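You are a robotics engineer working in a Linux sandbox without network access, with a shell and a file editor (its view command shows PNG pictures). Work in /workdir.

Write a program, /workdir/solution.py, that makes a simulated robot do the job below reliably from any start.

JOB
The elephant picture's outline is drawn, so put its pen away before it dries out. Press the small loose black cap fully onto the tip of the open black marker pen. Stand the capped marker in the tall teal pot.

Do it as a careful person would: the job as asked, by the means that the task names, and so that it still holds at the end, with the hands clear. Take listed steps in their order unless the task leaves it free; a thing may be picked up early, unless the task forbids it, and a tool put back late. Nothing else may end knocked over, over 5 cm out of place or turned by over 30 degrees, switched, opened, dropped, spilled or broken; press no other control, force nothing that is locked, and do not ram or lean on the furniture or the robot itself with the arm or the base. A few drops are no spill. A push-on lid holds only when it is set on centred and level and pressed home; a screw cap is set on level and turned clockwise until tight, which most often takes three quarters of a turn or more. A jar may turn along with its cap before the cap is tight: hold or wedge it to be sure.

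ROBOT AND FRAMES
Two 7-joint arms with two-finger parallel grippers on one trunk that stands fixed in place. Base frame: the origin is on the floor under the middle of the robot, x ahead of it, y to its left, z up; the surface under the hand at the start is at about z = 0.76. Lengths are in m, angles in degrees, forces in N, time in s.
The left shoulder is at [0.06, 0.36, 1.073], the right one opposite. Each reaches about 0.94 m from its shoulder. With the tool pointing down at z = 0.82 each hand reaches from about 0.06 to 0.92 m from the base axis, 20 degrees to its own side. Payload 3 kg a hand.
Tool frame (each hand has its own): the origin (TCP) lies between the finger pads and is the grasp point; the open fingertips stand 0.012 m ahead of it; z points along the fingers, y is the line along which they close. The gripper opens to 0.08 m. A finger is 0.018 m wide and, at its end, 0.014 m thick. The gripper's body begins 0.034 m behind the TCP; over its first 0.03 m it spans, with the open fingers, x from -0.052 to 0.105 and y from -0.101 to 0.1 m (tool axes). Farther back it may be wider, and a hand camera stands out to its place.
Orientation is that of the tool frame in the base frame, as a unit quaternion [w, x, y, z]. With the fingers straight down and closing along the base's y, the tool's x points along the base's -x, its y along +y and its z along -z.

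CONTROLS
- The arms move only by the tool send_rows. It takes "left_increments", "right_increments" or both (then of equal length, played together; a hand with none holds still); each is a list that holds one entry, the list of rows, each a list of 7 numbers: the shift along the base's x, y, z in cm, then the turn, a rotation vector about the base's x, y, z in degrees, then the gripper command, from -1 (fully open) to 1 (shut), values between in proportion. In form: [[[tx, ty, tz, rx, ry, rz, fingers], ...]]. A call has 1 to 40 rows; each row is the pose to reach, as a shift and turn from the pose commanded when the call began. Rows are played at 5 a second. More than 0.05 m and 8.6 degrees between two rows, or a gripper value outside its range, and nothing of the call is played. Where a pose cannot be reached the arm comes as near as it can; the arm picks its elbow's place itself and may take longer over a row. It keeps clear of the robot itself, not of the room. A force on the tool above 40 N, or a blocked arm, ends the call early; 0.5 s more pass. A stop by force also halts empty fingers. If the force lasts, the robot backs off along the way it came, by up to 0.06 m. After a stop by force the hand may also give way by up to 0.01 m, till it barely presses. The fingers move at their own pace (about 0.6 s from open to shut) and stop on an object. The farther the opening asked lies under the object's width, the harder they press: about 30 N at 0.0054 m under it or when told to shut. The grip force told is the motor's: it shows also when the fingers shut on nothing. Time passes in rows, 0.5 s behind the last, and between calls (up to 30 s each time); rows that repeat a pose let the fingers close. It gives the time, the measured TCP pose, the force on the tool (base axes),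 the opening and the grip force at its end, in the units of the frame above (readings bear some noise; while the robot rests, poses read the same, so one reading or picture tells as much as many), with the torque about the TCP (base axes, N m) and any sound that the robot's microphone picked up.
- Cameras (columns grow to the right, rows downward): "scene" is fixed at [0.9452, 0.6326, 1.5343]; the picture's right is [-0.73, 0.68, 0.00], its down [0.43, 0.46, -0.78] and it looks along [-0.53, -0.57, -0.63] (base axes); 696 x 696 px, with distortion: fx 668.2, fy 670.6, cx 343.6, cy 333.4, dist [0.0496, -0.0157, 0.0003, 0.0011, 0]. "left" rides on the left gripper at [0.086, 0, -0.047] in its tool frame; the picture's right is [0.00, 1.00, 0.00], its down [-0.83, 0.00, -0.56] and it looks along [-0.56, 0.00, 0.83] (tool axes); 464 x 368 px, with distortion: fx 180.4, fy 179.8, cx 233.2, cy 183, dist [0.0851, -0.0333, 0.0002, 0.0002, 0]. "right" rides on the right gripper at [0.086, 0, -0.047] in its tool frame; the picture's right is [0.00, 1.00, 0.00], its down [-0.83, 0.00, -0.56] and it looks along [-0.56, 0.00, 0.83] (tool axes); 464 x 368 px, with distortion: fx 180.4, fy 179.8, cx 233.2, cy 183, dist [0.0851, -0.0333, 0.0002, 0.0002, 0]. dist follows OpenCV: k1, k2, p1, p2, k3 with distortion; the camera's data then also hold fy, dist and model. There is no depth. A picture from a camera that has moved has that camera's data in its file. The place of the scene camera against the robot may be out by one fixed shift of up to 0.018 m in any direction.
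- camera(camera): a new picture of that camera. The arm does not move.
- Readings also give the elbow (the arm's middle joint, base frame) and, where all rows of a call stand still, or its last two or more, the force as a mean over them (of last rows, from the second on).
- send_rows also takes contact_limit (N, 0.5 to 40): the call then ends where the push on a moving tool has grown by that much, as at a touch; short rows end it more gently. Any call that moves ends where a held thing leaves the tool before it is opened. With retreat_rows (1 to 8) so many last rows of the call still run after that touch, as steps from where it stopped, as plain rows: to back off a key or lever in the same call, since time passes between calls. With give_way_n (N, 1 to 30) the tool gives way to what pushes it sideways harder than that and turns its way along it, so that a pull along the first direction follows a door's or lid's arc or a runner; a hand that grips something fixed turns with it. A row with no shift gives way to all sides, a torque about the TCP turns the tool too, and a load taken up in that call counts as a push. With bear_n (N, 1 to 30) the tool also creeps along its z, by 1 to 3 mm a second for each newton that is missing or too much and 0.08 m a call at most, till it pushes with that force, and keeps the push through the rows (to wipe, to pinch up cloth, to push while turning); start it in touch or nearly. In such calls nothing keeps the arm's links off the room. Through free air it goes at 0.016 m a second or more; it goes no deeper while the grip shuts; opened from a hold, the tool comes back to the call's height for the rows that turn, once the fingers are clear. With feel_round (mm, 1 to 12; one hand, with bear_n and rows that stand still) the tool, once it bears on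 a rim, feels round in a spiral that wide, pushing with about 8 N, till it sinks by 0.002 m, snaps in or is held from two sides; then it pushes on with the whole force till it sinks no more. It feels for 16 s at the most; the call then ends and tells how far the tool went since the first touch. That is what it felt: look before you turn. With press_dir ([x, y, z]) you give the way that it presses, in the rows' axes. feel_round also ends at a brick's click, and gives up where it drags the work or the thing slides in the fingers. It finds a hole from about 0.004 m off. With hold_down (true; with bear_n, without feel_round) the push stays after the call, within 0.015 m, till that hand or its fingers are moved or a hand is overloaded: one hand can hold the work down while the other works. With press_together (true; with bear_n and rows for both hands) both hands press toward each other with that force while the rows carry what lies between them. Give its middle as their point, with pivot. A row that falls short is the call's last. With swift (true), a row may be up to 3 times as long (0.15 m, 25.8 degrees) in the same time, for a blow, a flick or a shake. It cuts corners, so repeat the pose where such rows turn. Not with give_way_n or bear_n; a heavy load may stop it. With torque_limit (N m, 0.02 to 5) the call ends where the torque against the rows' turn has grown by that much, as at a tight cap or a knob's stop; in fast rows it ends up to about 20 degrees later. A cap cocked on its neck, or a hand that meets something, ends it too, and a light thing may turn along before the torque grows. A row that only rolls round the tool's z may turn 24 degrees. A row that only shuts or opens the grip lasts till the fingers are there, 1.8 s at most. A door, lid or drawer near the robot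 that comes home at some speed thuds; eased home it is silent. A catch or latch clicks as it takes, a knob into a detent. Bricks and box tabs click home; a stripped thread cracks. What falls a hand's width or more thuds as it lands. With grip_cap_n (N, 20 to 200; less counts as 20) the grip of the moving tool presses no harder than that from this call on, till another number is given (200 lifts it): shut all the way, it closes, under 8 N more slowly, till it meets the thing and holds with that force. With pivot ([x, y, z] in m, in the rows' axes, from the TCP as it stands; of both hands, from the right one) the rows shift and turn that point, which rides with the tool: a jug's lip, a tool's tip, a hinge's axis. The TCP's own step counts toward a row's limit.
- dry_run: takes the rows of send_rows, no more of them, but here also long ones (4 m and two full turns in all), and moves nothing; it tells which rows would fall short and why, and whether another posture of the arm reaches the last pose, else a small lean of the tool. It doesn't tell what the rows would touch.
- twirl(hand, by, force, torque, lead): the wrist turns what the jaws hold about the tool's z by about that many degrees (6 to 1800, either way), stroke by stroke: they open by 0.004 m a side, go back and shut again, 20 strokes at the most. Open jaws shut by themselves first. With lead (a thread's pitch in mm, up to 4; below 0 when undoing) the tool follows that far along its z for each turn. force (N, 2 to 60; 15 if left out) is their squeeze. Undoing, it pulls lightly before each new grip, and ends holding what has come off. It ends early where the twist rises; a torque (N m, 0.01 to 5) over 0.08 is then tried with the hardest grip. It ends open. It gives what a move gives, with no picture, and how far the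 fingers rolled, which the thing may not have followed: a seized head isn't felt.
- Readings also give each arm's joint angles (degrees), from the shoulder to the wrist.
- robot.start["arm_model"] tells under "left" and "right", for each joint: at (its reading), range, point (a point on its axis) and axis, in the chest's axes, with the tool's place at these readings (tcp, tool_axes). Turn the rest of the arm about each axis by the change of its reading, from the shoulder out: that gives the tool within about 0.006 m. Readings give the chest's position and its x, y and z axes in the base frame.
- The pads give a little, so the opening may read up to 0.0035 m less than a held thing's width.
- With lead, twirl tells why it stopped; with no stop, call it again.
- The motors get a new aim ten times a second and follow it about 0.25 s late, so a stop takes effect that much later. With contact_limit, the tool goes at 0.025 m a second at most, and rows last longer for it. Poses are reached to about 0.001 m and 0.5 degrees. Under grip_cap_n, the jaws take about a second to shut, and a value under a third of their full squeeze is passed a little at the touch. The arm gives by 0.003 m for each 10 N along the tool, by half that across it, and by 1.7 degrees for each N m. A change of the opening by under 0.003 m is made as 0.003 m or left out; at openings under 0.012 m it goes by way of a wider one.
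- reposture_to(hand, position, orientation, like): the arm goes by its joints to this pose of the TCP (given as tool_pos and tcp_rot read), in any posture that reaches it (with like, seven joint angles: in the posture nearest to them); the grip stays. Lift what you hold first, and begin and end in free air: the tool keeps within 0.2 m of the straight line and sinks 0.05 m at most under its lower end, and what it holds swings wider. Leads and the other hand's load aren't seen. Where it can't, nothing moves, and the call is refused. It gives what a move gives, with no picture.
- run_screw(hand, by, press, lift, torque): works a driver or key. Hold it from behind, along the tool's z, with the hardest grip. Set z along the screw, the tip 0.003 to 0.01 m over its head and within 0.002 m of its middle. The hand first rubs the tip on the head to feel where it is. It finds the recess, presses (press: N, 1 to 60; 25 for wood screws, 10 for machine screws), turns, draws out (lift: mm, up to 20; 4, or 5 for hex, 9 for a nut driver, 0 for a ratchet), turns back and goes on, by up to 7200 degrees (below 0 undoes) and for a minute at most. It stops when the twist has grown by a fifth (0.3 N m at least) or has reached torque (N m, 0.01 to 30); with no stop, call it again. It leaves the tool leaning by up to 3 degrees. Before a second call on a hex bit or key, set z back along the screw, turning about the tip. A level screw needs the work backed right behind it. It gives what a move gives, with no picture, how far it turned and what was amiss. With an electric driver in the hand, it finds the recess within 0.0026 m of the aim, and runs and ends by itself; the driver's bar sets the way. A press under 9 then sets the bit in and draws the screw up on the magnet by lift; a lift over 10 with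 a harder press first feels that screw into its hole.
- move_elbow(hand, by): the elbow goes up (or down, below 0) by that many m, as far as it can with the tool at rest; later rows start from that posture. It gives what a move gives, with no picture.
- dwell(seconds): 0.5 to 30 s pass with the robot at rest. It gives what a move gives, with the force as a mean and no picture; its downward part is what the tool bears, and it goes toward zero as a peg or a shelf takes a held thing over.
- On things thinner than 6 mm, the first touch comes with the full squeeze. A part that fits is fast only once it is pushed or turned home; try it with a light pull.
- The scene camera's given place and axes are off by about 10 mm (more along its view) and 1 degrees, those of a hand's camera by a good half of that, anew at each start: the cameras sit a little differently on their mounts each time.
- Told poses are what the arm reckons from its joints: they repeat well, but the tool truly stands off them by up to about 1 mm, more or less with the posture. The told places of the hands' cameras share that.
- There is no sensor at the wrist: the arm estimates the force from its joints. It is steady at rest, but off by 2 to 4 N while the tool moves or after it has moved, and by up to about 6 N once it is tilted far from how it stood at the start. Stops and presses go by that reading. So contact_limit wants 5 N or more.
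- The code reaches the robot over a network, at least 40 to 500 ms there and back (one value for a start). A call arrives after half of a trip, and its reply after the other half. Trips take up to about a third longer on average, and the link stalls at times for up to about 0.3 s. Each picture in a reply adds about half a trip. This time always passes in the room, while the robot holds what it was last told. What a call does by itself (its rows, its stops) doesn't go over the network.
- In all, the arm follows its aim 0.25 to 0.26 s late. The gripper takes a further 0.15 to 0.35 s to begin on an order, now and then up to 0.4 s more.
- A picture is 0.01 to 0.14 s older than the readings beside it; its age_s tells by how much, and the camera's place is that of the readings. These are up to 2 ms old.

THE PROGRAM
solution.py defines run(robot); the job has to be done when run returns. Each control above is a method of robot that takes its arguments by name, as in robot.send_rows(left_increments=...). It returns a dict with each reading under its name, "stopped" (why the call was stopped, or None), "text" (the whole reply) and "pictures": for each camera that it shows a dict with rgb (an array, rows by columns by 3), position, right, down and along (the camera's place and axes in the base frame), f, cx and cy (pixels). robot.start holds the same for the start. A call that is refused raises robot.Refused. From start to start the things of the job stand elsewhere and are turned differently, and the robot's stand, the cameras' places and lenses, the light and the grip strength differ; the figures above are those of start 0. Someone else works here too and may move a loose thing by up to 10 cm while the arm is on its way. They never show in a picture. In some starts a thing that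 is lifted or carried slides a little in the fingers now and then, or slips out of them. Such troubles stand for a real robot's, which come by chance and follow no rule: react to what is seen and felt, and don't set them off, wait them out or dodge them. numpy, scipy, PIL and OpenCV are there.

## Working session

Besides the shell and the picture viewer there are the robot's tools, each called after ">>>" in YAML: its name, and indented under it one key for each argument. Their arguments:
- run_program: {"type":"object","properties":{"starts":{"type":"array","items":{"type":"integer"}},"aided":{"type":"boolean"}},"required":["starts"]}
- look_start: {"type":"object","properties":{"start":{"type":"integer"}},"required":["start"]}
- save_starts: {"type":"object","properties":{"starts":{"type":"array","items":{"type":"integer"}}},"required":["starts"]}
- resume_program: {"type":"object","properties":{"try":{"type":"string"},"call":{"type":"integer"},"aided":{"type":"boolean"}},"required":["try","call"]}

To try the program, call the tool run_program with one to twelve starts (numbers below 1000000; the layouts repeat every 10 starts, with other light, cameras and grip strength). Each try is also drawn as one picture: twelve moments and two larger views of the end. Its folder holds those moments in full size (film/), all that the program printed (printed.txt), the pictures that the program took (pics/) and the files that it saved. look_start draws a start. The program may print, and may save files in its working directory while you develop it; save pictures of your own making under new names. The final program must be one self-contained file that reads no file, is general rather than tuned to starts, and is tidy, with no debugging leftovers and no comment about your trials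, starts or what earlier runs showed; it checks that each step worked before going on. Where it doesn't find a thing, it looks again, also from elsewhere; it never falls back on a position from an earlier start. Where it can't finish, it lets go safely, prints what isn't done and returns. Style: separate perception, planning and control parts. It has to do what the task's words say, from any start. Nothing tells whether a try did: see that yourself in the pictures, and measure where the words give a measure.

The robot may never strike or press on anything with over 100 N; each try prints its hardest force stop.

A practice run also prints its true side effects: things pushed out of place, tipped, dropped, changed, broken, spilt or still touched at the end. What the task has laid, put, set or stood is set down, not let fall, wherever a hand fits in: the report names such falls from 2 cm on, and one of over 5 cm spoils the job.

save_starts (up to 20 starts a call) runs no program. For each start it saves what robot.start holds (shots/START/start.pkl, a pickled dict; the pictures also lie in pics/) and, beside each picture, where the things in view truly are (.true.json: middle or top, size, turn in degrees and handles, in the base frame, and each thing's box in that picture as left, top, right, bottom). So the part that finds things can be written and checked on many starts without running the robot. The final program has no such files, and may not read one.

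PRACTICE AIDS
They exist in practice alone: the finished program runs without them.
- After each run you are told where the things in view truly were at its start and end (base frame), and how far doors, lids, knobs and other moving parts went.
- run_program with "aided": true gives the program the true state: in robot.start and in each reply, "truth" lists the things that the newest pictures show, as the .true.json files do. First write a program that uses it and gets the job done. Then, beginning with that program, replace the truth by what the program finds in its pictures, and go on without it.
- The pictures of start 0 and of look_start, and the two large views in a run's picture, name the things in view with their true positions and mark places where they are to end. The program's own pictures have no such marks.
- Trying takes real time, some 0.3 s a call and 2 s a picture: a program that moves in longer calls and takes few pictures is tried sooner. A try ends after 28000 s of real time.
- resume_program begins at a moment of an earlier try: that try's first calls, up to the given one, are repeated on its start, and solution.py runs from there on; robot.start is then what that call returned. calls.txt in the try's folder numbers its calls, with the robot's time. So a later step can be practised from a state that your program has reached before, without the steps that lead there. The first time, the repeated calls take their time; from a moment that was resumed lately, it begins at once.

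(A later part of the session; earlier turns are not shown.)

```bash
cd /workdir && cat src/a_head.py src/d_plan.py src/e_ctrl.py
```

```text
"""Press the loose cap onto the open black marker and stand the marker in the teal pot.

The right hand holds the pen across its fingers, the left hand holds the cap along
them; the two are joined in the air and the left hand stands the marker in the pot.

Parts: geometry, perception, planning, control, the job.  Units: m, degrees, N.
"""
from dataclasses import dataclass
from functools import partial
from itertools import product

import cv2
import numpy as np
from scipy.ndimage import map_coordinates
from scipy.optimize import least_squares
from scipy.spatial.transform import Rotation

MM = 0.001
TABLE = 0.76
WHOLE_TABLE = (np.array([0.6, 0.0]), 0.65)      # middle and half width of where things may be
UP = np.array([0.0, 0.0, 1.0])
TOOL_X, TOOL_Y, TOOL_Z = np.eye(3)
HANDS = ("left", "right")
PEN_HAND, CAP_HAND = "right", "left"


# ======================================================================== geometry

def unit(v):
    v = np.asarray(v, float)
    return v / np.maximum(np.linalg.norm(v, axis=-1, keepdims=True), 1e-12)


def length(v):
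    return float(np.linalg.norm(v))


def turn(rotvec):
    return Rotation.from_rotvec(np.array(rotvec, float), degrees=True).as_matrix()


def rotvec_of(matrix):
    return Rotation.from_matrix(matrix).as_rotvec(degrees=True)


def angle_between(a, b):
    return float(np.degrees(np.arccos(np.clip(unit(a) @ unit(b), -1, 1))))


def swing(a, b):
    """The shortest turn, as a rotation vector, that takes direction a to b."""
    return unit(np.cross(a, b)) * angle_between(a, b)


def heading(azimuth, elevation=0.0):
    az, el = np.radians(azimuth), np.radians(elevation)
    return np.stack([np.cos(az) * np.cos(el), np.sin(az) * np.cos(el), np.sin(el) + 0 * az], axis=-1)


def azimuth_of(v):
    return float(np.degrees(np.arctan2(v[1], v[0])))


def frame(z, x):
    """Axes with the given z, and x as near as can be to the given one."""
    z = unit(z)
    x = unit(x - z * (z @ x))
    return np.column_stack([x, np.cross(z, x), z])


def at_height(point, z):
    return np.array([point[0], point[1], z])


def distance_to_pot(points, pot):
    """Least level distance of any of the points from the pot's middle."""
    return 1.0 if pot is None else np.linalg.norm((points - pot)[..., :2], axis=-1).min()


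@dataclass
class Pose:
    p: np.ndarray
    R: np.ndarray

    def __mul__(self, other):
        return Pose(self.apply(other.p), self.R @ other.R)

    def apply(self, points):
        return points @ self.R.T + self.p

    def inverse(self):
        return Pose(-self.p @ self.R, self.R.T)

    def shifted(self, by):
        return Pose(self.p + by, self.R)

    def at_height(self, z):
        return Pose(at_height(self.p, z), self.R)


@dataclass(frozen=True)
class Shape:
    """The dark body of a round thing: radii at stations along its axis."""
    name: str
    stations: tuple
    radii: tuple
    plain: tuple    # the stretch that bears no label
    clip: tuple     # the stretch along which a clip may widen one side
    front: float    # station of the tip, of the mouth or of the cap's top

    def radius(self, station):
        return np.interp(station, self.stations, self.radii)


def shape_in_mm(name, profile, plain, front, clip=(0, 0)):
    parts = [*np.array(profile).T, plain, clip]
    return Shape(name, *(tuple(np.array(part) * MM) for part in parts), front * MM)


BARREL = [(-65.5, 3.6), (-64.5, 4.1), (-60, 4.1), (-59, 4.75), (31.5, 4.75)]
PEN = shape_in_mm("pen", BARREL + [(32.5, 4.1), (46.5, 4.1), (55.5, 2.6), (56.5, 2.0)],
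                  (34, 50), 65.5)
CAP = shape_in_mm("cap", [(-21, 4.3), (-19.5, 5.3), (21, 5.3)], (-16, 16), 21, clip=(-18, 18))
MARKER = shape_in_mm("capped marker", BARREL + [(32.5, 5.3), (72.5, 5.3), (74, 4.3)],
                     (36, 68), 74, clip=(35, 71))
POT = shape_in_mm("pot", [(-100, 38), (0, 38)], (0, 0), 0)
CLIP_HEIGHT = 2.8 * MM
POT_RADIUS, POT_RIM = 37 * MM, TABLE + 0.1


@dataclass(eq=False)
class Rod:
    """A shape in its place; the axis points to its front."""
    shape: Shape
    centre: np.ndarray
    axis: np.ndarray
    clip: np.ndarray = None     # the line across the axis on which a clip lies, if known

    def point(self, station):
        return self.centre + np.multiply.outer(station, self.axis)

    def moved(self, pose):
        return Rod(self.shape, pose.apply(self.centre), pose.R @ self.axis)

    def reversed(self):
        """End for end, with the dark body in the same place."""
        return Rod(self.shape, 2 * self.middle - self.centre, -self.axis, self.clip)

    @property
    def ends(self):
        return self.point(np.array([self.shape.stations[0], self.shape.front]))

    @property
    def middle(self):
        """Of the dark body."""
        return self.point((self.shape.stations[0] + self.shape.stations[-1]) / 2)

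    @property
    def front(self):
        return self.point(self.shape.front)

    @property
    def upright(self):
        return abs(self.axis[2]) > 0.7


# ======================================================================== planning

SIDE = {"left": 1, "right": -1}
SHOULDERS = {hand: np.array([0.06, 0.36 * SIDE[hand], 1.073]) for hand in HANDS}
MID_TWIST = {"left": -45.0, "right": 45.0}      # middle of the last joint's range
STRETCH = (0.24, 0.712)                         # least and most, from shoulder to wrist
FINGERTIP = 12.2 * MM                           # ahead of the TCP
TRAVEL = TABLE + 0.16                           # TCP height that clears the pot
HOME_DEPTH = 33.5 * MM                          # of the pen's tip in the closed cap
PEN_GRIP = -22 * MM                             # stations of the TCP for the join
CAP_GRIP = -9 * MM
CAP_IN_HAND = Rod(CAP, -CAP_GRIP * TOOL_Z, TOOL_Z)


def taker(shape):
    """The hand that brings a rod to the join."""
    return CAP_HAND if shape is CAP else PEN_HAND


def marker_of(part):
    """The capped marker to which a pen or a cap in its place belongs."""
    if part.shape is CAP:
        return Rod(MARKER, part.point(CAP.front - HOME_DEPTH + PEN.front), -part.axis)
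    return Rod(MARKER, part.centre, part.axis)


def other(hand):
    return "left" if hand == "right" else "right"


def outward(hand, point):
    return unit(at_height(point - SHOULDERS[hand], 0))


def tool_down(point, x):
    return Pose(np.array(point, float), frame(-UP, x))


def tilt_and_yaw(pose):
    tilt = swing(-UP, pose.R[:, 2])
    return tilt, azimuth_of(turn(-tilt) @ pose.R[:, 0])


def twist_of(hand, pose):
    """The tool's turn from where its x points back to the shoulder, within the joint's range."""
    twist = tilt_and_yaw(pose)[1] - azimuth_of(-outward(hand, pose.p))
    return (twist - MID_TWIST[hand] + 180) % 360 - 180 + MID_TWIST[hand]


def stretch(hand, pose):
    """Distance from the shoulder to the wrist."""
    z = pose.R[:, 2]
    flange = pose.p - 0.21 * z - SHOULDERS[hand]
    along = flange @ z
    return np.hypot(along, length(flange - along * z) - 0.088)


def reachable(hand, pose):
    near_trunk = pose.p[0] < 0.25
    near_other_arm = pose.p[1] * SIDE[hand] < -0.18
    twisted = abs(twist_of(hand, pose) - MID_TWIST[hand]) > 152
    return (STRETCH[0] < stretch(hand, pose) < STRETCH[1]
            and not (near_trunk or near_other_arm or twisted))


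def path(hand, start, goal, count):
    """Poses along a straight line that turn the way round which the wrist allows."""
    (tilt, yaw), (goal_tilt, _) = tilt_and_yaw(start), tilt_and_yaw(goal)
    sweep = (twist_of(hand, goal) - twist_of(hand, start)
             + azimuth_of(outward(hand, goal.p)) - azimuth_of(outward(hand, start.p)))
    return [Pose(start.p + t * (goal.p - start.p),
                 turn(tilt + t * (goal_tilt - tilt)) @ frame(-UP, heading(yaw + t * sweep)))
            for t in np.linspace(0, 1, count + 1)[1:]]


def rows_needed(hand, start, goal, step):
    poses = [start] + path(hand, start, goal, 24)
    angle = max(length(rotvec_of(b.R @ a.R.T)) for a, b in zip(poses, poses[1:])) * 24
    return max(1, int(np.ceil(length(goal.p - start.p) / step)), int(np.ceil(angle / 7.5)))


def overhang(hold):
    """How much farther a held rod reaches past the fingers than TRAVEL allows for."""
    if hold is None:
        return 0.0
    return max(hold.ends[:, 2].max() - 0.035, 0)


def rest_pose(hand, hold, pot):
    """Where a hand waits on its own side; with a load, low and not over the pot."""
    side = SIDE[hand]
    if hold is None:
        return tool_down([0.52, 0.42 * side, TABLE + 0.26], -TOOL_X)
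    poses = [tool_down([x, 0.35 * side, TRAVEL + overhang(hold)], -TOOL_X) for x in (0.54, 0.68)]
    return max(poses, key=lambda pose: min(pot_gap(pose, pot), 0.1))


def lookouts():
    """Hands and poses from which, one after another, the whole table is seen."""
    spots = [(0.42, 0.2), (0.50, -0.18), (0.66, -0.1), (0.62, 0.25), (0.62, -0.42),
             (0.36, -0.12), (0.38, -0.45), (0.45, 0.48), (0.72, 0.1)]
    return [("left" if y > 0 else "right", tool_down([x, y, TABLE + 0.29], -TOOL_X))
            for x, y in spots]


def viewpoints(hand, point, height):
    """Poses from which the hand's camera sees a point obliquely, each from another side."""
    poses = []
    for side in (-35, 35, 0, -80, 80):
        back = turn(side * UP) @ -outward(hand, point)
        pose = tool_down(at_height(point + 0.025 * back, height), back)
        now = stretch(hand, pose)
        shift = np.clip(now, STRETCH[0] + 0.03, STRETCH[1] - 0.012) - now
        pose = pose.shifted(shift * outward(hand, pose.p))
        if abs(shift) < 0.12 and reachable(hand, pose):
            poses.append(pose)
    return poses


def pot_gap(pose, pot):
    """Level distance between the pot's wall and the body of a hand that points down."""
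    if pot is None:
        return 1.0
    x, y, _ = pose.inverse().apply(at_height(pot, pose.p[2]))
    palm = np.hypot(max(abs(x) - 0.04, 0), max(abs(y) - 0.105, 0))
    camera = np.hypot(max(abs(x - 0.027) - 0.08, 0), max(abs(y) - 0.025, 0))
    return min(palm, camera) - POT_RADIUS


def patch(pose, xs, ys):
    """Table points under a tool, on a grid given in mm along its level x and y."""
    x = unit(at_height(pose.R[:, 0], 0))
    grid = np.array(list(product(xs, ys))) * MM
    return at_height(pose.p, TABLE) + grid[:, :1] * x + grid[:, 1:] * np.cross(UP, x)


def failures_near(hand, pose, failed):
    """How often the hand has had no luck at about this pose."""
    return sum(hand == who and length((pose.p - old.p)[:2]) < 0.05
               and np.trace(pose.R.T @ old.R) > 2.85 for who, old in failed)


def ready_to_join(hand, hold):
    """Whether a rod is held so that the two hands can meet without touching."""
    grip = -hold.centre @ hold.axis
    if hold.shape is CAP:
        aligned = min(angle_between(hold.axis, way) for way in (TOOL_Z, TOOL_X)) < 18
        return hand == CAP_HAND and aligned and -19 * MM < grip < -3 * MM
    front = hold.point(PEN.front)
    camera = np.array([[0.105, 0, -0.034], [0.105, 0, -0.064]])
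    overhang = np.max((camera - front) @ hold.axis)
    aligned = angle_between(hold.axis, TOOL_X) < 14
    return hand == PEN_HAND and aligned and overhang < 22 * MM and grip > -40 * MM


def grasp_poses(rod):
    """Ways to take a rod off the table, as (tool pose, cost)."""
    if rod.upright:
        point = max(rod.ends, key=lambda end: end[2]) - (CAP.front + CAP_GRIP) * UP
        for yaw, lean in product(range(0, 360, 15), (0, -15, -25)):
            axes = frame(-UP, heading(yaw)) @ turn(lean * TOOL_Y)
            on_clip = 0 if rod.clip is None else abs(axes[:, 1] @ rod.clip)
            yield Pose(point, axes), abs(lean) / 50 + 0.3 * on_clip
        return
    stations = [CAP_GRIP, 0] if rod.shape is CAP else np.array([-22, -27, -8, 4, 16, 38, -45]) * MM
    for station, sign, lean in product(stations, (1, -1), (0, 12, -15)):
        axes = frame(-UP, sign * rod.axis) @ turn(-lean * TOOL_Y)
        drop = FINGERTIP * np.cos(np.radians(lean)) + 8 * MM * abs(np.sin(np.radians(lean)))
        point = at_height(rod.point(station), rod.centre[2] - max(rod.shape.radii) + drop)
        yield Pose(point, axes), abs(lean) / 50 + abs(station) + 0.03 * (sign < 0)


def grasp_options(rod, pot):
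    """The ways to take a rod that are within reach and clear of the pot, as (hand, pose, cost)."""
    options = []
    for (pose, cost), hand in product(grasp_poses(rod), HANDS):
        gap = 1.0 if pose.p[2] > POT_RIM + 0.02 else pot_gap(pose, pot)
        if reachable(hand, pose) and gap > 8 * MM:
            options.append((hand, pose, cost + 10 * max(0.03 - gap, 0)))
    return options


def plan_grasp(rod, views, pot, failed, tolerance):
    """The best hand and pose to take a rod with: fit for the join if there is room for that."""
    options = grasp_options(rod, pot)
    if not options:
        return None
    sides = np.r_[np.arange(-40, -9, 4), np.arange(12, 41, 4)]
    crowding = clutter(views, np.array([patch(pose, range(-10, 11, 5), sides)
                                        for _, pose, _ in options]), rod)
    costs = []
    for (hand, pose, cost), crowd in zip(options, crowding):
        hold = rod.moved(pose.inverse())
        final = ready_to_join(hand, hold) and pose.R[2, 2] < -0.99 and crowd < tolerance
        own_hand = CAP_HAND if rod.upright else taker(rod.shape)
        costs.append(cost + 2 * crowd - 2 * final + 0.8 * (hand != own_hand)
                     + 0.7 * failures_near(hand, pose, failed) ** 2
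                     + abs(twist_of(hand, pose) - 0.5 * MID_TWIST[hand]) / 2000)
    return options[int(np.argmin(costs))][:2]


def follow(pose, old, new):
    """The pose moved along the table as the rod was."""
    yaw = 0 if new.upright else azimuth_of(new.axis) - azimuth_of(old.axis)
    rotation = turn(yaw * UP)
    point = new.centre + rotation @ (pose.p - old.centre)
    return Pose(at_height(point, pose.p[2]), rotation @ pose.R)


def holding_pose(hold, rod, tool_side, world_side):
    """The tool pose that brings a held rod to a place, with a tool direction toward one side."""
    axes = frame(rod.axis, world_side) @ frame(hold.axis, tool_side).T
    return Pose(rod.centre - axes @ hold.centre, axes)


def set_down_at(hand, hold, tool, spot):
    """The pose that puts a held rod on a spot, so that its own hand can take it well, and the rod.

    What points along the fingers and cannot stand is leant over until it sinks onto its side.
    """
    shape = hold.shape
    if shape is CAP and hold.axis[2] > 0.7:
        rod = Rod(shape, at_height(spot, resting_height(shape, True)), -UP)
        return holding_pose(hold, rod, TOOL_X, tool.R[:, 0]), rod
    rod = Rod(shape, at_height(spot, resting_height(shape, False)), -outward(taker(shape), spot))
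    if not hold.upright:
        return holding_pose(hold, rod, TOOL_Z, -UP), rod
    sideways = turn(-2 * MID_TWIST[hand] * UP) @ -outward(hand, spot)
    axes = frame(-UP, sideways) @ turn((40 if shape is CAP else 65) * TOOL_Y)
    slope = axes @ hold.axis
    centre = rod.centre + abs(slope[2] * shape.stations[0]) * UP
    return Pose(centre - axes @ hold.centre, axes), Rod(shape, rod.centre, unit(at_height(slope, 0)))


def plan_set_down(hand, hold, tool, views, pots, failed):
    """A pose that puts a held rod on a clear spot, and the rod as it will then be."""
    options = []
    for spot in level_grid([0.58, 0.0], 0.36, 0.02, TABLE).reshape(-1, 3):
        if not 0.48 < spot[0] < 0.78:
            continue
        pose, rod = set_down_at(hand, hold, tool, spot)
        next_pose = tool_down(rod.point(PEN_GRIP - 0.025), rod.axis)
        if rod.upright:
            next_pose = tool_down(rod.centre, -outward(CAP_HAND, spot))
        if (reachable(hand, pose) and reachable(taker(rod.shape), next_pose)
                and all(pot_gap(*pair) > 0.03 for pair in product((pose, next_pose), pots))):
            options.append((pose, rod))
    if not options:
        return None
    now, half = hold.moved(tool), 40 if hold.shape is CAP else 85
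    patches = np.array([patch(tool_down(rod.centre, -TOOL_X if rod.upright else rod.axis),
                              range(-half, half + 1, 5), range(-50, 51, 5)) for _, rod in options])
    costs = [length((rod.centre - now.centre)[:2]) + 0.5 * failures_near(hand, pose, failed)
             for pose, rod in options]
    return options[int(np.argmin(8 * clutter(views, patches, now) + costs))]


def plan_pot_place(pot, rod, views):
    """A clear place for the pot that leaves room for a hand round a rod that lies beside it."""
    along_rod = np.linspace(*rod.ends, 8)
    least = min(distance_to_pot(along_rod, pot), 0.06)
    places = [place for place in level_grid(pot, 0.2, 0.02, POT_RIM).reshape(-1, 3)
              if min(pot[0] - MM, 0.42) < place[0] < 0.7 and abs(place[1]) < max(abs(pot[1]), 0.36)
              and distance_to_pot(rod.centre, place) > 0.17
              and distance_to_pot(along_rod, np.linspace(pot, place, 8)[1:, None]) > least]
    if not places:
        return None
    grid = range(-40, 41, 5)
    patches = np.array([np.concatenate([patch(tool_down(point, TOOL_X), grid, grid)
                                        for point in (place, (pot + place) / 2)]) for place in places])
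    crowding = clutter(views, patches, rod, Rod(POT, pot, UP))
    return places[int(np.argmin(4 * crowding + np.linalg.norm(places - pot, axis=1)))]


def plan_pot_grip(pot, goal):
    """The hand and the pose that pinch the pot's wall and can carry it to the goal."""
    options = []
    for hand, yaw, side in product(HANDS, range(0, 360, 30), (-1, 1)):
        pose = tool_down(pot - 8 * MM * UP, heading(yaw))
        pose = pose.shifted(side * (POT_RADIUS - MM) * pose.R[:, 1])
        if reachable(hand, pose) and reachable(hand, pose.shifted(goal - pot)):
            options.append((stretch(hand, pose) + abs(twist_of(hand, pose)) / 200, hand, pose))
    return min(options, key=lambda option: option[0])[1:] if options else None


@dataclass
class Meeting:
    """Where the pen's tip is held for the join, and how the pen points."""
    tip: np.ndarray
    axis: np.ndarray

    @property
    def below(self):
        return frame(self.axis, -UP)[:, 0]

    @property
    def beside(self):
        return np.cross(self.below, self.axis)

    def pen_pose(self, hold):
        rod = Rod(hold.shape, self.tip - PEN.front * self.axis, self.axis)
        return holding_pose(hold, rod, TOOL_Z, self.below)

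    def cap_pose(self, hold, pen, depth):
        """The pose that holds the cap on the pen's axis, with the tip this deep in it."""
        rod = Rod(CAP, pen.point(PEN.front - depth + CAP.front), -pen.axis)
        return holding_pose(hold, rod, TOOL_Y, -self.below)


def plan_meetings(pen, cap, pot):
    """Meetings for these holds, best first: within easy reach, the pot neither below nor in view."""
    spots = ((0.58, -0.05), (0.60, -0.16), (0.62, 0.04), (0.66, -0.07), (0.68, -0.17))
    meetings = [Meeting(np.array([x, y, TABLE + 0.2]), heading(azimuth, 50))
                for azimuth in (135, 115, 155) for x, y in spots]

    def cost(rank):
        meeting = meetings[rank]
        pen_pose = meeting.pen_pose(pen)
        cap_pose = meeting.cap_pose(cap, pen.moved(pen_pose), HOME_DEPTH)
        strain = max(stretch(PEN_HAND, pen_pose), stretch(CAP_HAND, cap_pose)) - STRETCH[1]
        sight = unit(meeting.below + 0.25 * meeting.beside - 0.12 * meeting.axis)
        background = meeting.tip + np.outer(np.linspace(0.1, 0.2, 5), sight / -sight[2])
        approach = meeting.tip + np.outer(np.linspace(0, 0.12, 5), meeting.axis)
        return (0.03 * rank + 30 * max(strain + 0.04, 0)
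                + 30 * max(0.09 - distance_to_pot(background, pot), 0)
                + 5 * max(0.17 - distance_to_pot(approach, pot), 0))

    return [meetings[rank] for rank in sorted(range(len(meetings)), key=cost)]


def pot_pose(hold, pot, height):
    """The pose that holds the marker upright over the pot's middle, its rear end at this height."""
    rod = Rod(MARKER, at_height(pot, height - MARKER.stations[0]), UP)
    return holding_pose(hold, rod, TOOL_X, turn(-40 * UP) @ -outward(CAP_HAND, pot))


# ========================================================================= control

class Setback(Exception):
    """A step went wrong; the job can go on from how things are now."""


class GiveUp(Exception):
    """The job cannot be finished."""


class Body:
    """The two arms, what their hands hold, and the cameras."""

    def __init__(self, robot):
        self.robot, self.reading = robot, robot.start
        self.aim = {hand: self.pose(hand) for hand in HANDS}
        self.gap = {hand: self.opening(hand) for hand in HANDS}
        self.held = dict.fromkeys(HANDS)        # rods in their tools' frames
        self.dropped = []                       # rods where they were last held
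        self.sounds = []                        # the reports of what was heard
        pictures = robot.start["pictures"]
        self.cameras = {hand: HandCamera(pictures[hand], self.pose(hand)) for hand in HANDS}
        self.first_views = {hand: self.cameras[hand].view(pictures[hand], self.opening(hand))
                            for hand in HANDS}

    def pose(self, hand):
        w, x, y, z = self.reading[hand + "_tcp_rot"]
        return Pose(np.array(self.reading[hand + "_tool_pos"], float),
                    Rotation.from_quat([x, y, z, w]).as_matrix())

    def opening(self, hand):
        return self.reading[hand + "_opening"]

    def force(self, hand):
        return np.array(self.reading[hand + "_ft_force"], float)

    def heard(self, sound):
        return any(sound in report for report in self.sounds)

    def load(self, hand):
        """The held rod in the base frame."""
        return self.held[hand].moved(self.pose(hand))

    def look(self, name):
        picture = self.robot.camera(camera=name)["pictures"][name]
        if name == "scene":
            return View(picture, told_pose(picture))
        return self.cameras[name].view(picture, self.opening(name))

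    def _play(self, paths, options):
        """One call of rows; returns why it stopped, or None."""
        rows = {}
        for hand, poses in paths.items():
            start, fingers = self.aim[hand], float(np.clip(1 - self.gap[hand] / 0.04, -1, 1))
            rows[hand + "_increments"] = [[
                (100 * (pose.p - start.p)).tolist() + rotvec_of(pose.R @ start.R.T).tolist()
                + [fingers] for pose in poses]]
        try:
            self.reading = self.robot.send_rows(**rows, **options)
        except self.robot.Refused as refusal:
            raise Setback(f"a move was refused ({refusal})") from refusal
        self.sounds += [line for line in self.reading["text"].splitlines() if "heard" in line]
        stopped = self.reading["stopped"]
        astray = stopped or "bear_n" in options or "out of reach" in self.reading["text"]
        for hand, poses in paths.items():
            self.aim[hand] = self.pose(hand) if astray else poses[-1]
        self._check_loads()
        return stopped

    def _check_loads(self):
        lost = [hand for hand in HANDS if self.held[hand] and self.opening(hand) < 5 * MM]
        for hand in lost:
            self.dropped.append(self.load(hand))
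            self.held[hand] = None
        if lost:
            raise Setback(f"the {self.dropped[-1].shape.name} slipped out of the fingers")

    def run(self, goals, step=0.035, rest=0, **options):
        """Move hands together on straight lines; returns why they stopped early, or None."""
        count = max(rows_needed(hand, self.aim[hand], goal, step) for hand, goal in goals.items())
        paths = {hand: path(hand, self.aim[hand], goal, count) + [goal] * rest
                 for hand, goal in goals.items()}
        for first in range(0, count + rest, 40):
            stopped = self._play({h: poses[first:first + 40] for h, poses in paths.items()}, options)
            if stopped:
                return stopped
        return None

    def move(self, hand, goal, step=0.035, rest=0):
        """Move through free air, and check that the hand got there."""
        stopped = self.run({hand: goal}, step, rest)
        if not stopped and length(self.pose(hand).p - goal.p) > 5 * MM:
            stopped = self.run({hand: goal}, step, rest=3)
        if stopped or length(self.pose(hand).p - goal.p) > 8 * MM:
            self.aim[hand] = self.pose(hand)
            raise Setback(f"the {hand} hand did not get where it should ({stopped or 'out of reach'})")

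    def touch(self, hand, goal, step=5 * MM, limit=6):
        """Move slowly; returns whether the hand met something on the way."""
        return self.run({hand: goal}, step, contact_limit=limit) is not None

    def rise(self, hand, height):
        if self.aim[hand].p[2] < height - 5 * MM:
            self.run({hand: self.aim[hand].at_height(height)}, step=0.025)

    def travel(self, hand, goal, height=TRAVEL):
        """Up to a safe height, across, and down to the goal."""
        height += overhang(self.held[hand])
        self.rise(hand, height)
        if goal.p[2] < height - 5 * MM:
            self.move(hand, goal.at_height(height))
        self.move(hand, goal)

    def fingers(self, hand, gap):
        self.gap[hand] = gap
        self.run({hand: self.aim[hand]}, rest=2)

    def grip(self, hand, hold, widths):
        """Shut the fingers; returns whether they stopped on something of the right width."""
        self.fingers(hand, 0)
        if widths[0] < self.opening(hand) < widths[1]:
            self.held[hand] = hold
        return self.held[hand] is not None

    def release(self, hand, gap):
        self.held[hand] = None
        self.fingers(hand, gap)
```

```bash
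cd /workdir && cat src/f_job.py
```

```text
# ========================================================================= the job

WIDTHS = {PEN: (7 * MM, 10.6 * MM), MARKER: (7 * MM, 14.5 * MM), CAP: (9.5 * MM, 14.5 * MM)}
MOST_STEPS, MOST_SETBACKS = 45, 14


class Job:
    def __init__(self, robot):
        self.body = Body(robot)
        self.views = []                                 # of the table, the newest last
        self.leads = {PEN: [], CAP: [], MARKER: []}     # places worth a close look
        self.moves = dict.fromkeys(self.leads, 0)       # how often each was laid elsewhere
        self.failed = []                                # hands and poses that led to a setback
        self.attempt = None                             # the hand and pose being tried
        self.pot = None                                 # the middle of its rim
        self.pot_home = None                            # where it belongs, while it is moved aside
        self.meetings_tried = self.setbacks = 0
        self.capped = self.potted = False

    def note(self, setback):
        print(f"Trying again: {setback}.")
        self.setbacks += 1
        if self.attempt:
            self.failed.append(self.attempt)
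            self.attempt = None
        if self.setbacks > MOST_SETBACKS:
            raise GiveUp("too many steps went wrong")

    # ------------------------------------------------------------------ looking

    def look(self, hand):
        view = self.body.look(hand)
        self.views = self.views[-11:] + [view]
        return view

    def make_room(self, hand):
        """Send the other hand to its own side."""
        body, idle = self.body, other(hand)
        goal = rest_pose(idle, body.held[idle], self.pot)
        if length(body.aim[idle].p - goal.p) > 0.02:
            body.travel(idle, goal)

    def look_out(self, hand, pose):
        """A view from a pose; wherever it shows the pot, that is noted."""
        self.make_room(hand)
        if not self.body.held[hand]:
            self.body.gap[hand] = 0.08
        self.body.travel(hand, pose)
        view = self.look(hand)
        score, point = find_pot(view, *(WHOLE_TABLE if self.pot is None else (self.pot, 0.15)))
        if score > POT_SCORE:
            self.pot = point
        return view

    def survey(self):
        """Look over the table, find where the hands' cameras sit, and note what is where."""
        body = self.body
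        goals = dict(lookouts()[:2])
        body.gap = dict.fromkeys(HANDS, 0.08)
        body.run(goals)
        self.views = list(body.first_views.values())
        for hand in HANDS:
            views = [body.first_views[hand], self.look(hand)]
            if body.cameras[hand].calibrate(views) < 0.55:
                views.append(self.look_out(hand, goals[hand].at_height(TRAVEL)))
                if body.cameras[hand].calibrate(views) < 0.35:
                    raise GiveUp(f"the {hand} camera does not show its fingers")
        for shape in (PEN, CAP):
            self.leads[shape] = ranked_places(self.views, shape)
        sightings = [find_pot(view, *WHOLE_TABLE) for view in self.views + [body.look("scene")]]
        self.pot = next((point for score, point in sightings if score > POT_SCORE), None)

    def safe_height(self, *points):
        """TCP height for crossing between these points: higher where the pot is near."""
        line = np.linspace(points[0], points[-1], 12)
        if self.pot is not None and distance_to_pot(line, self.pot) > 0.2:
            return TABLE + 0.12
        return TRAVEL

    def inspect(self, shape, point):
        """Look closely at a place, from several sides if need be; returns the rod there, or None."""
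        height = TRAVEL + 0.02 if shape is MARKER else self.safe_height(point)
        hand = max((taker(shape), other(taker(shape))),
                   key=lambda hand: min(len(viewpoints(hand, point, height)), 3))
        views, glimpsed = [], False
        for pose in viewpoints(hand, point, height):
            try:
                views.append(self.look_out(hand, pose))
            except Setback as setback:
                self.note(setback)
                continue
            found = find_rods(views[-1], shape, point, 0.18)
            rod, glimpsed = confirm_rod(views, found), glimpsed or bool(found)
            may_be_hidden = distance_to_pot(point, self.pot) < 0.15
            if rod or (len(views) > 1 and not glimpsed and not may_be_hidden):
                return rod
        return None

    def find(self, shape):
        """The rod on the table: first where it is thought to be, then from all lookouts."""
        visited = []
        for lookout in [None] + lookouts():
            if lookout:
                self.leads[shape] = ranked_places([self.look_out(*lookout)], shape)
            fresh = [point for point in self.leads[shape]
                     if all(length((point - old)[:2]) > 0.05 for old in visited)]
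            for point in fresh[:2]:
                visited += [point] if lookout else []
                rod = self.inspect(shape, point)
                if rod:
                    self.leads[shape] = [rod.centre]
                    return rod
        raise GiveUp(f"the {shape.name} is nowhere to be seen")

    # ------------------------------------------------------- taking and putting

    def hover(self, rod):
        """Plan a grasp and check it from above; returns the hand, its pose and the rod."""
        body, certainty = self.body, 0.0
        for _ in range(3):
            tolerance = 0.03 + 0.15 * self.moves[rod.shape]
            plan = plan_grasp(rod, self.views, self.pot, self.failed, tolerance)
            if plan is None:
                raise GiveUp(f"the {rod.shape.name} lies where no hand can take it")
            hand, pose = plan
            self.empty(hand)
            self.make_room(hand)
            self.attempt = plan
            body.gap[hand] = 0.036 if rod.upright else 0.024
            body.travel(hand, pose.shifted(0.055 * UP), self.safe_height(body.aim[hand].p, pose.p))
            view = self.look(hand)
            quality, seen = fit_on_table(view, rod)
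            if all(length((old.p - pose.p)[:2]) > 0.1 for _, old in self.failed):
                quality *= likeness(view, seen)
            if quality < 0.35 or length(seen.middle - rod.middle) > 15 * MM:
                raise Setback(f"the {rod.shape.name} is no longer where it was")
            lead, agrees = abs(front_lead(view, seen)), seen.axis @ rod.axis > 0
            if agrees or lead < certainty:
                seen = seen if agrees else seen.reversed()
                return hand, follow(pose, rod, seen), seen
            rod, certainty = seen, lead
        raise Setback(f"it is not clear which way the {rod.shape.name} points")

    def pick(self, hand, pose, rod):
        """Go down round a rod, check that it is still there, take it and lift it."""
        body = self.body
        body.move(hand, pose.shifted(0.045 * UP))
        met = body.touch(hand, pose.shifted((0 if rod.upright else 5 * MM) * UP))
        if met and (rod.upright or body.pose(hand).p[2] > pose.p[2] + 9 * MM):
            raise Setback(f"the fingers met something above the {rod.shape.name}")
        view = self.look(hand)
        seen, (share,) = fit_rod([view], rod if rod.upright else settle_on_table(view, rod), on_table)
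        aside = length(np.cross(seen.middle - rod.middle, rod.axis))
        if share < 0.35 or aside > 8 * MM:
            raise Setback(f"the {rod.shape.name} is no longer where it was")
        if rod.upright:
            pose, rod = follow(pose, rod, seen), seen
            body.move(hand, pose)
        elif body.touch(hand, pose.shifted(-4 * MM * UP), step=1.5 * MM, limit=5):
            body.move(hand, body.aim[hand].shifted(0.8 * MM * UP))
        else:
            body.move(hand, pose)
        hold = rod.moved(body.pose(hand).inverse())
        hold = Rod(hold.shape, hold.centre * [1, 0, 1], unit(hold.axis * [1, 0, 1]))
        if not body.grip(hand, hold, WIDTHS[rod.shape]):
            body.release(hand, 0.024)
            raise Setback(f"the fingers did not close on the {rod.shape.name}")
        self.attempt = None
        body.rise(hand, self.safe_height(pose.p))
        if rod.shape is CAP and not rod.upright and mouth_lead(body.look(hand), body.load(hand)) < -0.4:
            body.held[hand] = hold.reversed()

    def empty(self, hand):
        """Set what the hand holds on a clear spot of the table."""
        body = self.body
        hold = body.held[hand]
        if hold is None:
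            return
        pots = (self.pot, self.pot_home)
        plan = plan_set_down(hand, hold, body.pose(hand), self.views, pots, self.failed)
        if plan is None:
            raise GiveUp(f"there is no clear spot for the {hold.shape.name}")
        pose, rod = plan
        self.make_room(hand)
        self.attempt = hand, pose
        body.travel(hand, pose.shifted(0.03 * UP), self.safe_height(body.aim[hand].p, pose.p))
        if not body.touch(hand, pose.shifted(5 * MM * UP)):
            body.touch(hand, pose.shifted(-6 * MM * UP), step=1.5 * MM, limit=5)
        body.release(hand, 0.036 if hold.upright else 0.022)
        self.attempt = None
        self.leads[hold.shape] = [rod.centre]
        self.moves[hold.shape] += 1
        body.rise(hand, self.safe_height(pose.p))

    def fetch(self, shape):
        """Take a rod off the table; if the pot is in the hand's way, move that aside first."""
        rod = self.find(shape)
        if not grasp_options(rod, self.pot) and grasp_options(rod, None):
            place = plan_pot_place(self.pot, rod, self.views)
            if place is None:
                raise GiveUp(f"the {shape.name} lies too close to the pot")
            self.carry_pot(place)
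            rod = self.find(shape)
        self.pick(*self.hover(rod))

    # ------------------------------------------------------------------ joining

    def meet(self):
        """Bring the held pen to a meeting, with the other hand standing off on its axis."""
        body = self.body
        pen, cap = body.held[PEN_HAND], body.held[CAP_HAND] or CAP_IN_HAND
        meetings = plan_meetings(pen, cap, self.pot)
        meeting = meetings[self.meetings_tried % len(meetings)]
        self.meetings_tried += 1
        pen_pose = meeting.pen_pose(pen)
        self.make_room(CAP_HAND)
        body.travel(CAP_HAND, meeting.cap_pose(cap, pen.moved(pen_pose), -0.09))
        body.move(PEN_HAND, pen_pose)
        return meeting

    def gauge(self, meeting):
        """Hold the cap beside the pen and measure both holds with both cameras."""
        body = self.body
        aside = 18 * MM * (meeting.beside + meeting.below)
        for depth in (-0.03, 0.024):
            pose = meeting.cap_pose(body.held[CAP_HAND], body.load(PEN_HAND), depth)
            body.move(CAP_HAND, pose.shifted(aside), step=0.02, rest=1)
        views = {hand: body.look(hand) for hand in HANDS}
        shares = []
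        for hand, first in ((PEN_HAND, -6 * MM), (CAP_HAND, 6 * MM)):
            hold, share = fit_held(list(views.values()), views[hand].tool, body.held[hand], (first, 1))
            shares.append(share)
            if share > 0.4:
                body.held[hand] = hold
        body.move(CAP_HAND, body.aim[CAP_HAND].shifted(0.04 * meeting.axis), step=0.02)
        if min(shares) <= 0.4 and self.meetings_tried % 3:
            raise Setback("the cameras do not show pen and cap clearly")
        if not all(ready_to_join(hand, body.held[hand]) for hand in HANDS):
            raise Setback("pen or cap has shifted too far in the fingers")

    def depth(self):
        """How deep the pen's tip is in the cap."""
        pen = self.body.load(PEN_HAND)
        return (pen.front - self.body.load(CAP_HAND).front) @ pen.axis

    def slide_on(self, meeting):
        """Slide the cap over the tip and up to its bead, feeling for the way where it catches."""
        body = self.body
        pen, cap = body.load(PEN_HAND), body.held[CAP_HAND]
        body.move(CAP_HAND, meeting.cap_pose(cap, pen, -6 * MM), step=0.01)
        body.sounds.clear()
        body.touch(CAP_HAND, meeting.cap_pose(cap, pen, HOME_DEPTH - 3 * MM), 3 * MM)
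        for width in (3, 4, None):
            if body.heard("snap") or self.depth() > HOME_DEPTH - 7 * MM:
                return
            if width:
                body.run({CAP_HAND: body.aim[CAP_HAND]}, rest=9, bear_n=8, feel_round=width,
                         press_dir=(-pen.axis).tolist())
        if self.depth() < 6 * MM and self.meetings_tried > 1:
            body.held[CAP_HAND] = cap.reversed()
        raise Setback("the cap caught on the pen's tip")

    def press(self):
        """Push in small steps until the cap snaps home."""
        body = self.body
        axis = body.load(PEN_HAND).axis
        for _ in range(24):
            if (body.heard("snap") or body.force(CAP_HAND) @ axis > 34
                    or self.depth() > HOME_DEPTH + 6 * MM):
                break
            body.run({CAP_HAND: body.aim[CAP_HAND].shifted(-2 * MM * axis)}, rest=1)

    def relax(self):
        """Take the strain out of the two arms, without pulling."""
        body = self.body
        strain = sum(sign * (body.pose(hand).p - body.aim[hand].p)
                     for hand, sign in ((CAP_HAND, 1), (PEN_HAND, -1)))
        body.run({CAP_HAND: body.aim[CAP_HAND].shifted(0.6 * strain)}, step=4 * MM, rest=1)

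    def part(self):
        """Draw the cap's hand back along the pen, if the two hands are close."""
        body = self.body
        if length(body.pose(CAP_HAND).p - body.pose(PEN_HAND).p) < 0.17:
            axis = body.pose(PEN_HAND).R[:, 0]
            if body.held[PEN_HAND]:
                axis = body.load(PEN_HAND).axis
            body.run({CAP_HAND: body.aim[CAP_HAND].shifted(0.09 * axis)}, step=0.012)

    def join(self):
        """Press the held cap onto the held pen; one hand is left holding the capped marker."""
        body = self.body
        meeting = self.meet()
        self.gauge(meeting)
        pen, cap = body.held[PEN_HAND], body.held[CAP_HAND]
        try:
            self.slide_on(meeting)
            self.press()
            self.relax()
        finally:
            self.capped = body.heard("snap")
            for hand, hold in ((PEN_HAND, pen), (CAP_HAND, cap)):
                if self.capped and body.held[hand]:
                    body.held[hand] = marker_of(hold)
        if not self.capped:
            raise Setback("the cap did not snap home")
        self.meetings_tried = 0
        if cap.upright:
            self.pass_on()
        else:
            body.release(CAP_HAND, 0.022)

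    def hand_over(self):
        """Take the capped marker, which the pen's hand holds, by its cap with the other hand."""
        body = self.body
        body.gap[CAP_HAND] = 0.024
        meeting = self.meet()
        body.move(CAP_HAND, meeting.cap_pose(CAP_IN_HAND, body.load(PEN_HAND), -0.02), step=0.02)
        views = {hand: body.look(hand) for hand in HANDS}
        hold, share = fit_held(list(views.values()), views[PEN_HAND].tool, body.held[PEN_HAND],
                               (-6 * MM, 1))
        if share < 0.4:
            raise Setback("the cameras do not show the marker clearly")
        body.held[PEN_HAND] = hold
        if not ready_to_join(PEN_HAND, hold):
            raise Setback("the marker has shifted too far in the fingers")
        marker = body.load(PEN_HAND)
        body.move(CAP_HAND, meeting.cap_pose(CAP_IN_HAND, marker, 0), step=0.01)
        if body.touch(CAP_HAND, meeting.cap_pose(CAP_IN_HAND, marker, HOME_DEPTH)):
            raise Setback("the fingers met the marker's end")
        if not body.grip(CAP_HAND, marker_of(CAP_IN_HAND), WIDTHS[MARKER]):
            body.release(CAP_HAND, 0.024)
            raise Setback("the fingers did not close on the marker's cap")
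        self.pass_on()

    def pass_on(self):
        """Leave the capped marker to the hand that holds its cap."""
        body = self.body
        tool = body.aim[PEN_HAND]
        body.release(PEN_HAND, 0.04)
        body.move(PEN_HAND, tool.shifted(tool.R @ [-0.02, 0, -0.05]), step=0.02)

    # ------------------------------------------------------------------ the pot

    def measure_marker(self):
        """Hold the marker upright and measure how it hangs from the fingers."""
        body = self.body
        self.make_room(CAP_HAND)
        hold = body.held[CAP_HAND]
        body.travel(CAP_HAND, pot_pose(hold, body.aim[CAP_HAND].p, POT_RIM + 0.035))
        view = body.look(CAP_HAND)
        seen, share = fit_held([view], view.tool, hold, (-1, 44 * MM))
        if share > 0.45:
            # Seen so nearly end on, the marker shows its lean well but not its length.
            body.held[CAP_HAND] = Rod(MARKER, seen.point((hold.centre - seen.centre) @ seen.axis),
                                      seen.axis)

    def locate_pot(self):
        """Find the pot's rim from close by: where it is thought to be, then from all lookouts."""
        body = self.body
        for lookout in [None] + lookouts():
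            if lookout:
                self.pot = None
                self.look_out(*lookout)
            if self.pot is not None:
                self.make_room(CAP_HAND)
                pose = pot_pose(body.held[CAP_HAND], self.pot, POT_RIM + 0.04)
                body.travel(CAP_HAND, pose.shifted(-0.04 * pose.R[:, 0]))
                score, point = find_pot(self.look(CAP_HAND), self.pot, 0.2)
                if score > POT_SCORE:
                    self.pot = point
                    return
        raise GiveUp("the teal pot is nowhere to be seen")

    def check_pot(self, hand):
        score, point = find_pot(self.look(hand), self.pot, 0.15)
        moved = length(point - self.pot) > 12 * MM
        if score > POT_SCORE:
            self.pot = point
        if moved or score < POT_SCORE / 2:
            raise Setback("the pot is no longer where it was")

    def carry_pot(self, goal):
        """Take the empty pot by its wall and carry it, just off the table, to a place."""
        body, start = self.body, self.pot
        plan = plan_pot_grip(start, goal)
        if plan is None:
            raise GiveUp("no hand can move the pot")
        hand, pose = plan
        self.empty(hand)
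        self.make_room(hand)
        body.gap[hand] = 0.036
        body.travel(hand, pose.shifted(0.08 * UP))
        self.check_pot(hand)
        pose = pose.shifted(self.pot - start)
        body.move(hand, pose.shifted(0.035 * UP))
        there = pose.shifted(goal - self.pot)
        self.check_pot(hand)
        if body.touch(hand, pose):
            raise Setback("the fingers met the pot's rim")
        if self.pot_home is None:
            self.pot_home = self.pot
        try:
            body.fingers(hand, 0)
            body.move(hand, pose.shifted(8 * MM * UP), step=4 * MM)
            body.touch(hand, there.shifted(8 * MM * UP), limit=8)
            body.touch(hand, body.aim[hand].at_height(pose.p[2]), step=2 * MM)
        finally:
            self.pot = self.pot + at_height(body.pose(hand).p - pose.p, 0)
            body.fingers(hand, 0.036)
            body.rise(hand, pose.p[2] + 0.08)
        self.check_pot(hand)

    def put_pot_back(self):
        if self.pot_home is not None and length(self.pot - self.pot_home) > 15 * MM:
            self.carry_pot(self.pot_home)
            if length(self.pot - self.pot_home) > 15 * MM:
                raise Setback("the pot is not back in its place")
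        self.pot_home = None

    def stand_in_pot(self):
        """Lower the marker onto the pot's floor, lean it toward the wall and let go."""
        body = self.body
        self.measure_marker()
        self.locate_pot()
        hold = body.held[CAP_HAND]
        body.move(CAP_HAND, pot_pose(hold, self.pot, POT_RIM + 0.02), step=0.02)
        self.check_pot(CAP_HAND)
        if body.touch(CAP_HAND, pot_pose(hold, self.pot, TABLE + 0.03)):
            raise Setback("the marker met something above the pot's floor")
        self.check_pot(CAP_HAND)
        if not body.touch(CAP_HAND, pot_pose(hold, self.pot, TABLE - 0.01), 2 * MM, 5):
            raise Setback("the marker did not reach the pot's floor")
        foot, tool = body.load(CAP_HAND).point(MARKER.stations[0]), body.aim[CAP_HAND]
        lean = turn(14 * unit(at_height(tool.R[:, 1], 0)))
        body.move(CAP_HAND, Pose(foot + lean @ (tool.p - foot) + MM * UP, lean @ tool.R), 8 * MM)
        body.release(CAP_HAND, 0.04)
        body.dropped.append(hold.moved(tool))
        body.rise(CAP_HAND, POT_RIM + 0.09)

    def check_marker(self):
        """Look into the pot from several sides; returns whether the marker stands in it."""
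        views = []
        for pose in viewpoints(CAP_HAND, self.pot, POT_RIM + 0.09):
            views.append(self.look_out(CAP_HAND, pose))
            if len(views) > 1 and stands_in_pot(views, self.pot):
                return True
        return False

    # ------------------------------------------------------------ the whole job

    def next_step(self):
        """Do what comes next, going by what the hands hold."""
        body = self.body
        self.put_pot_back()
        if self.capped and body.held[CAP_HAND] and body.held[CAP_HAND].upright:
            body.dropped.clear()
            self.stand_in_pot()
            return
        self.part()
        while body.dropped:
            rod = body.dropped[-1]
            self.leads[MARKER if self.capped else rod.shape] = [rod.centre]
            near_pot = distance_to_pot(rod.centre, self.pot) < 0.1
            self.potted = self.capped and near_pot and not body.held[PEN_HAND] and self.check_marker()
            body.dropped.remove(rod)
            if self.potted:
                return
        for hand in HANDS:
            if body.held[hand] and not ready_to_join(hand, body.held[hand]):
                self.empty(hand)
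        if not body.held[PEN_HAND]:
            self.fetch(MARKER if self.capped else PEN)
        elif self.capped:
            self.hand_over()
        elif not body.held[CAP_HAND]:
            self.fetch(CAP)
        else:
            self.join()

    def do(self):
        self.survey()
        for _ in range(MOST_STEPS):
            try:
                self.next_step()
            except Setback as setback:
                self.note(setback)
            if self.potted:
                return
        raise GiveUp("the steps did not lead to the end")

    def let_go(self, hand):
        """Put down what the hand holds: on a clear spot, or else straight below."""
        body = self.body
        try:
            self.empty(hand)
        except (Setback, GiveUp):
            if body.held[hand]:
                body.touch(hand, body.aim[hand].at_height(TABLE + FINGERTIP))
                body.release(hand, 0.036)

    def clear(self, hand):
        self.body.travel(hand, rest_pose(hand, self.body.held[hand], self.pot))

    def withdraw(self):
        """Put down whatever is still held, and take the hands clear."""
        steps = [self.part, self.put_pot_back]
        steps += [partial(step, hand) for hand in HANDS for step in (self.let_go, self.clear)]
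        for step in steps:
            try:
                step()
            except (Setback, GiveUp) as trouble:
                print(f"While taking the hands clear: {trouble}.")


def run(robot):
    job = Job(robot)
    try:
        job.do()
        print("Done: the capped marker stands in the teal pot.")
    except (GiveUp, Setback) as trouble:
        left = "the marker is not in the pot" if job.capped else "the marker is not capped or put away"
        print(f"Not done: {left}, because {trouble}.")
    job.withdraw()
```

```bash
cd /workdir && sed -n 50,110p runs/020_start125/calls.txt; echo; cat src/z_dev.py
```

```text
50 90.2 s camera
51 91.5 s send_rows
52 94.3 s send_rows
53 94.6 s camera
54 95.9 s send_rows
55 97.7 s send_rows
56 99.3 s send_rows
57 100.5 s send_rows
58 102.7 s send_rows
59 105.4 s send_rows
60 107.3 s send_rows
61 108.9 s send_rows
62 109.2 s camera
63 109.7 s camera
64 111.5 s send_rows
65 112.9 s send_rows
66 116.1 s send_rows
67 124.9 s send_rows
68 126.1 s send_rows
69 127.3 s send_rows
70 128.5 s send_rows
71 129.8 s send_rows
72 131.2 s send_rows
73 133.0 s send_rows
74 134.4 s send_rows
75 136.1 s send_rows
76 138.8 s send_rows
77 140.4 s send_rows
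78 141.8 s send_rows
79 144.6 s send_rows
80 144.9 s camera
81 148.0 s send_rows
82 148.3 s camera
83 149.9 s send_rows
84 150.2 s camera
85 155.0 s send_rows
86 155.3 s camera
87 159.2 s send_rows
88 160.9 s send_rows
89 162.9 s send_rows
90 164.3 s send_rows
91 166.1 s send_rows
92 166.4 s camera
93 169.4 s send_rows
94 169.7 s camera
95 172.2 s send_rows
96 172.5 s camera
97 176.3 s send_rows
98 176.7 s camera
99 181.3 s send_rows
100 182.4 s send_rows
101 184.0 s send_rows



# ---- development wrapper (not in the final file)
import pickle, traceback
np.set_printoptions(precision=1, suppress=True, linewidth=200)
_LOG = []; _TXT = open('dev.txt', 'w')
def _p(*a): print(*a, file=_TXT, flush=True)
def _h(r): return r and f"{r.shape.name} {r.centre*1000} ax {np.degrees(r.axis)}"
def _wrap(cls, name, after=None):
    f = getattr(cls, name)
    def g(self, *a, **k):
        b = self.body
        _p(f"[{b.reading['t']}] > {name}", *[x.name if isinstance(x, Shape) else (x*1000 if isinstance(x, np.ndarray) else x) for x in a if isinstance(x, (str, Shape, np.ndarray))])
        try: r = f(self, *a, **k)
        except Exception as e:
            _p(f"[{b.reading['t']}] ! {name}: {e}"); raise
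        if after: _p(f"[{b.reading['t']}] < {name}", after(self, r))
        return r
    setattr(cls, name, g)
def _st(s, r):
    b = s.body; ax = b.load(PEN_HAND).axis
    return f"{r} depth {s.depth()*1000:.1f} F {b.force('left')@ax:.1f} {b.force('right')@ax:.1f} grip {b.reading['left_grasp_force']} {b.reading['right_grasp_force']}"
_wrap(Job, 'survey', lambda s, r: (s.pot, {k.name: np.array(v)*1000 for k, v in s.leads.items()}, [(c.mount.p-c.told_mount.p)*1000 for c in s.body.cameras.values()]).__repr__().replace('\n', '').replace('array', '').replace('  ', ''))
_wrap(Job, 'inspect', lambda s, r: _h(r))
_wrap(Job, 'pick', lambda s, r: [(_h(s.body.held[h]), s.body.opening(h)) for h in HANDS if s.body.held[h]])
_wrap(Job, 'gauge', lambda s, r: [_h(s.body.held[h]) for h in HANDS])
_wrap(Job, 'slide_on', _st); _wrap(Job, 'press', _st); _wrap(Job, 'relax', _st)
_wrap(Job, 'measure_marker', lambda s, r: _h(s.body.held['left']))
_wrap(Job, 'locate_pot', lambda s, r: s.pot*1000)
_wrap(Job, 'carry_pot', lambda s, r: s.pot*1000)
for _n in ('meet', 'stand_in_pot', 'pass_on', 'hand_over'): _wrap(Job, _n)
_wrap(Job, 'hover', lambda s, r: (r[0], _h(r[2]), 'yaw', round(azimuth_of(r[1].R[:, 0]))))
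_wrap(Job, 'check_marker', lambda s, r: r)
_ip = stands_in_pot
def stands_in_pot(views, pot):
    r = _ip(views, pot); _p('   in_pot', len(views), r); return r
_fp = find_pot
def find_pot(view, near, radius):
    r = _fp(view, near, radius)
    if r[0] > 0.2 or radius < 0.3: _p('   pot', round(r[0], 2), r[1][:2] * 1000)
    return r
import os; _p(os.getcwd())
_fh = fit_held
def fit_held(views, tool, hold, span):
    r = _fh(views, tool, hold, span); _p('   fit_held', _h(hold), '->', _h(r[0]), round(r[1], 2))
    _LOG.append(dict(kind='held', n=[v.n for v in views], tool=(tool.p, tool.R), hold=(hold.shape.name, hold.centre, hold.axis), span=span, out=(r[0].centre, r[0].axis))); return r
_look = Body.look
def _l(self, name):
    class R:
        def camera(_, camera):
            o = rob.camera(camera=camera); _.o = o; return o
    rob = self.robot; self.robot = r = R()
    try: v = _look(self, name)
    finally: self.robot = rob
    v.n = len(_LOG)
    _LOG.append(dict(kind='pic', cam=name, t=self.reading['t'], pic=r.o['pictures'][name], truth=r.o.get('truth'), camera=(v.camera.p, v.camera.R), tool=v.tool and (v.tool.p, v.tool.R), opening=v.opening, who=[f.name for f in traceback.extract_stack()[-9:-1] if f.name not in ('g', '<listcomp>')]))
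    return v
Body.look = _l
_pl = Body._play
def _play2(self, paths, options):
    try: return _pl(self, paths, options)
    finally:
        o = self.reading; x = [l[:110] for l in o['text'].split('\n') if 'heard' in l or 'out of reach' in l]
        if any(f.name == 'press' for f in traceback.extract_stack()) and self.held['right']: _p('   push', round(float(self.force('left') @ self.load('right').axis), 1), round(float(self.force('right') @ self.load('right').axis), 1))
        if o['stopped'] or x or 'bear_n' in options: _p('   call', o['t'], list(paths), options.keys(), (o['stopped'] or '')[:90], x, [self.pose(h).p*1000 for h in paths])
Body._play = _play2
_run = run
def run(robot):
    try: _run(robot)
    finally: pickle.dump(_LOG, open('log.pkl', 'wb'))
_note = Job.note
def _n2(self, s): _p('   NOTE', s); return _note(self, s)
Job.note = _n2
```

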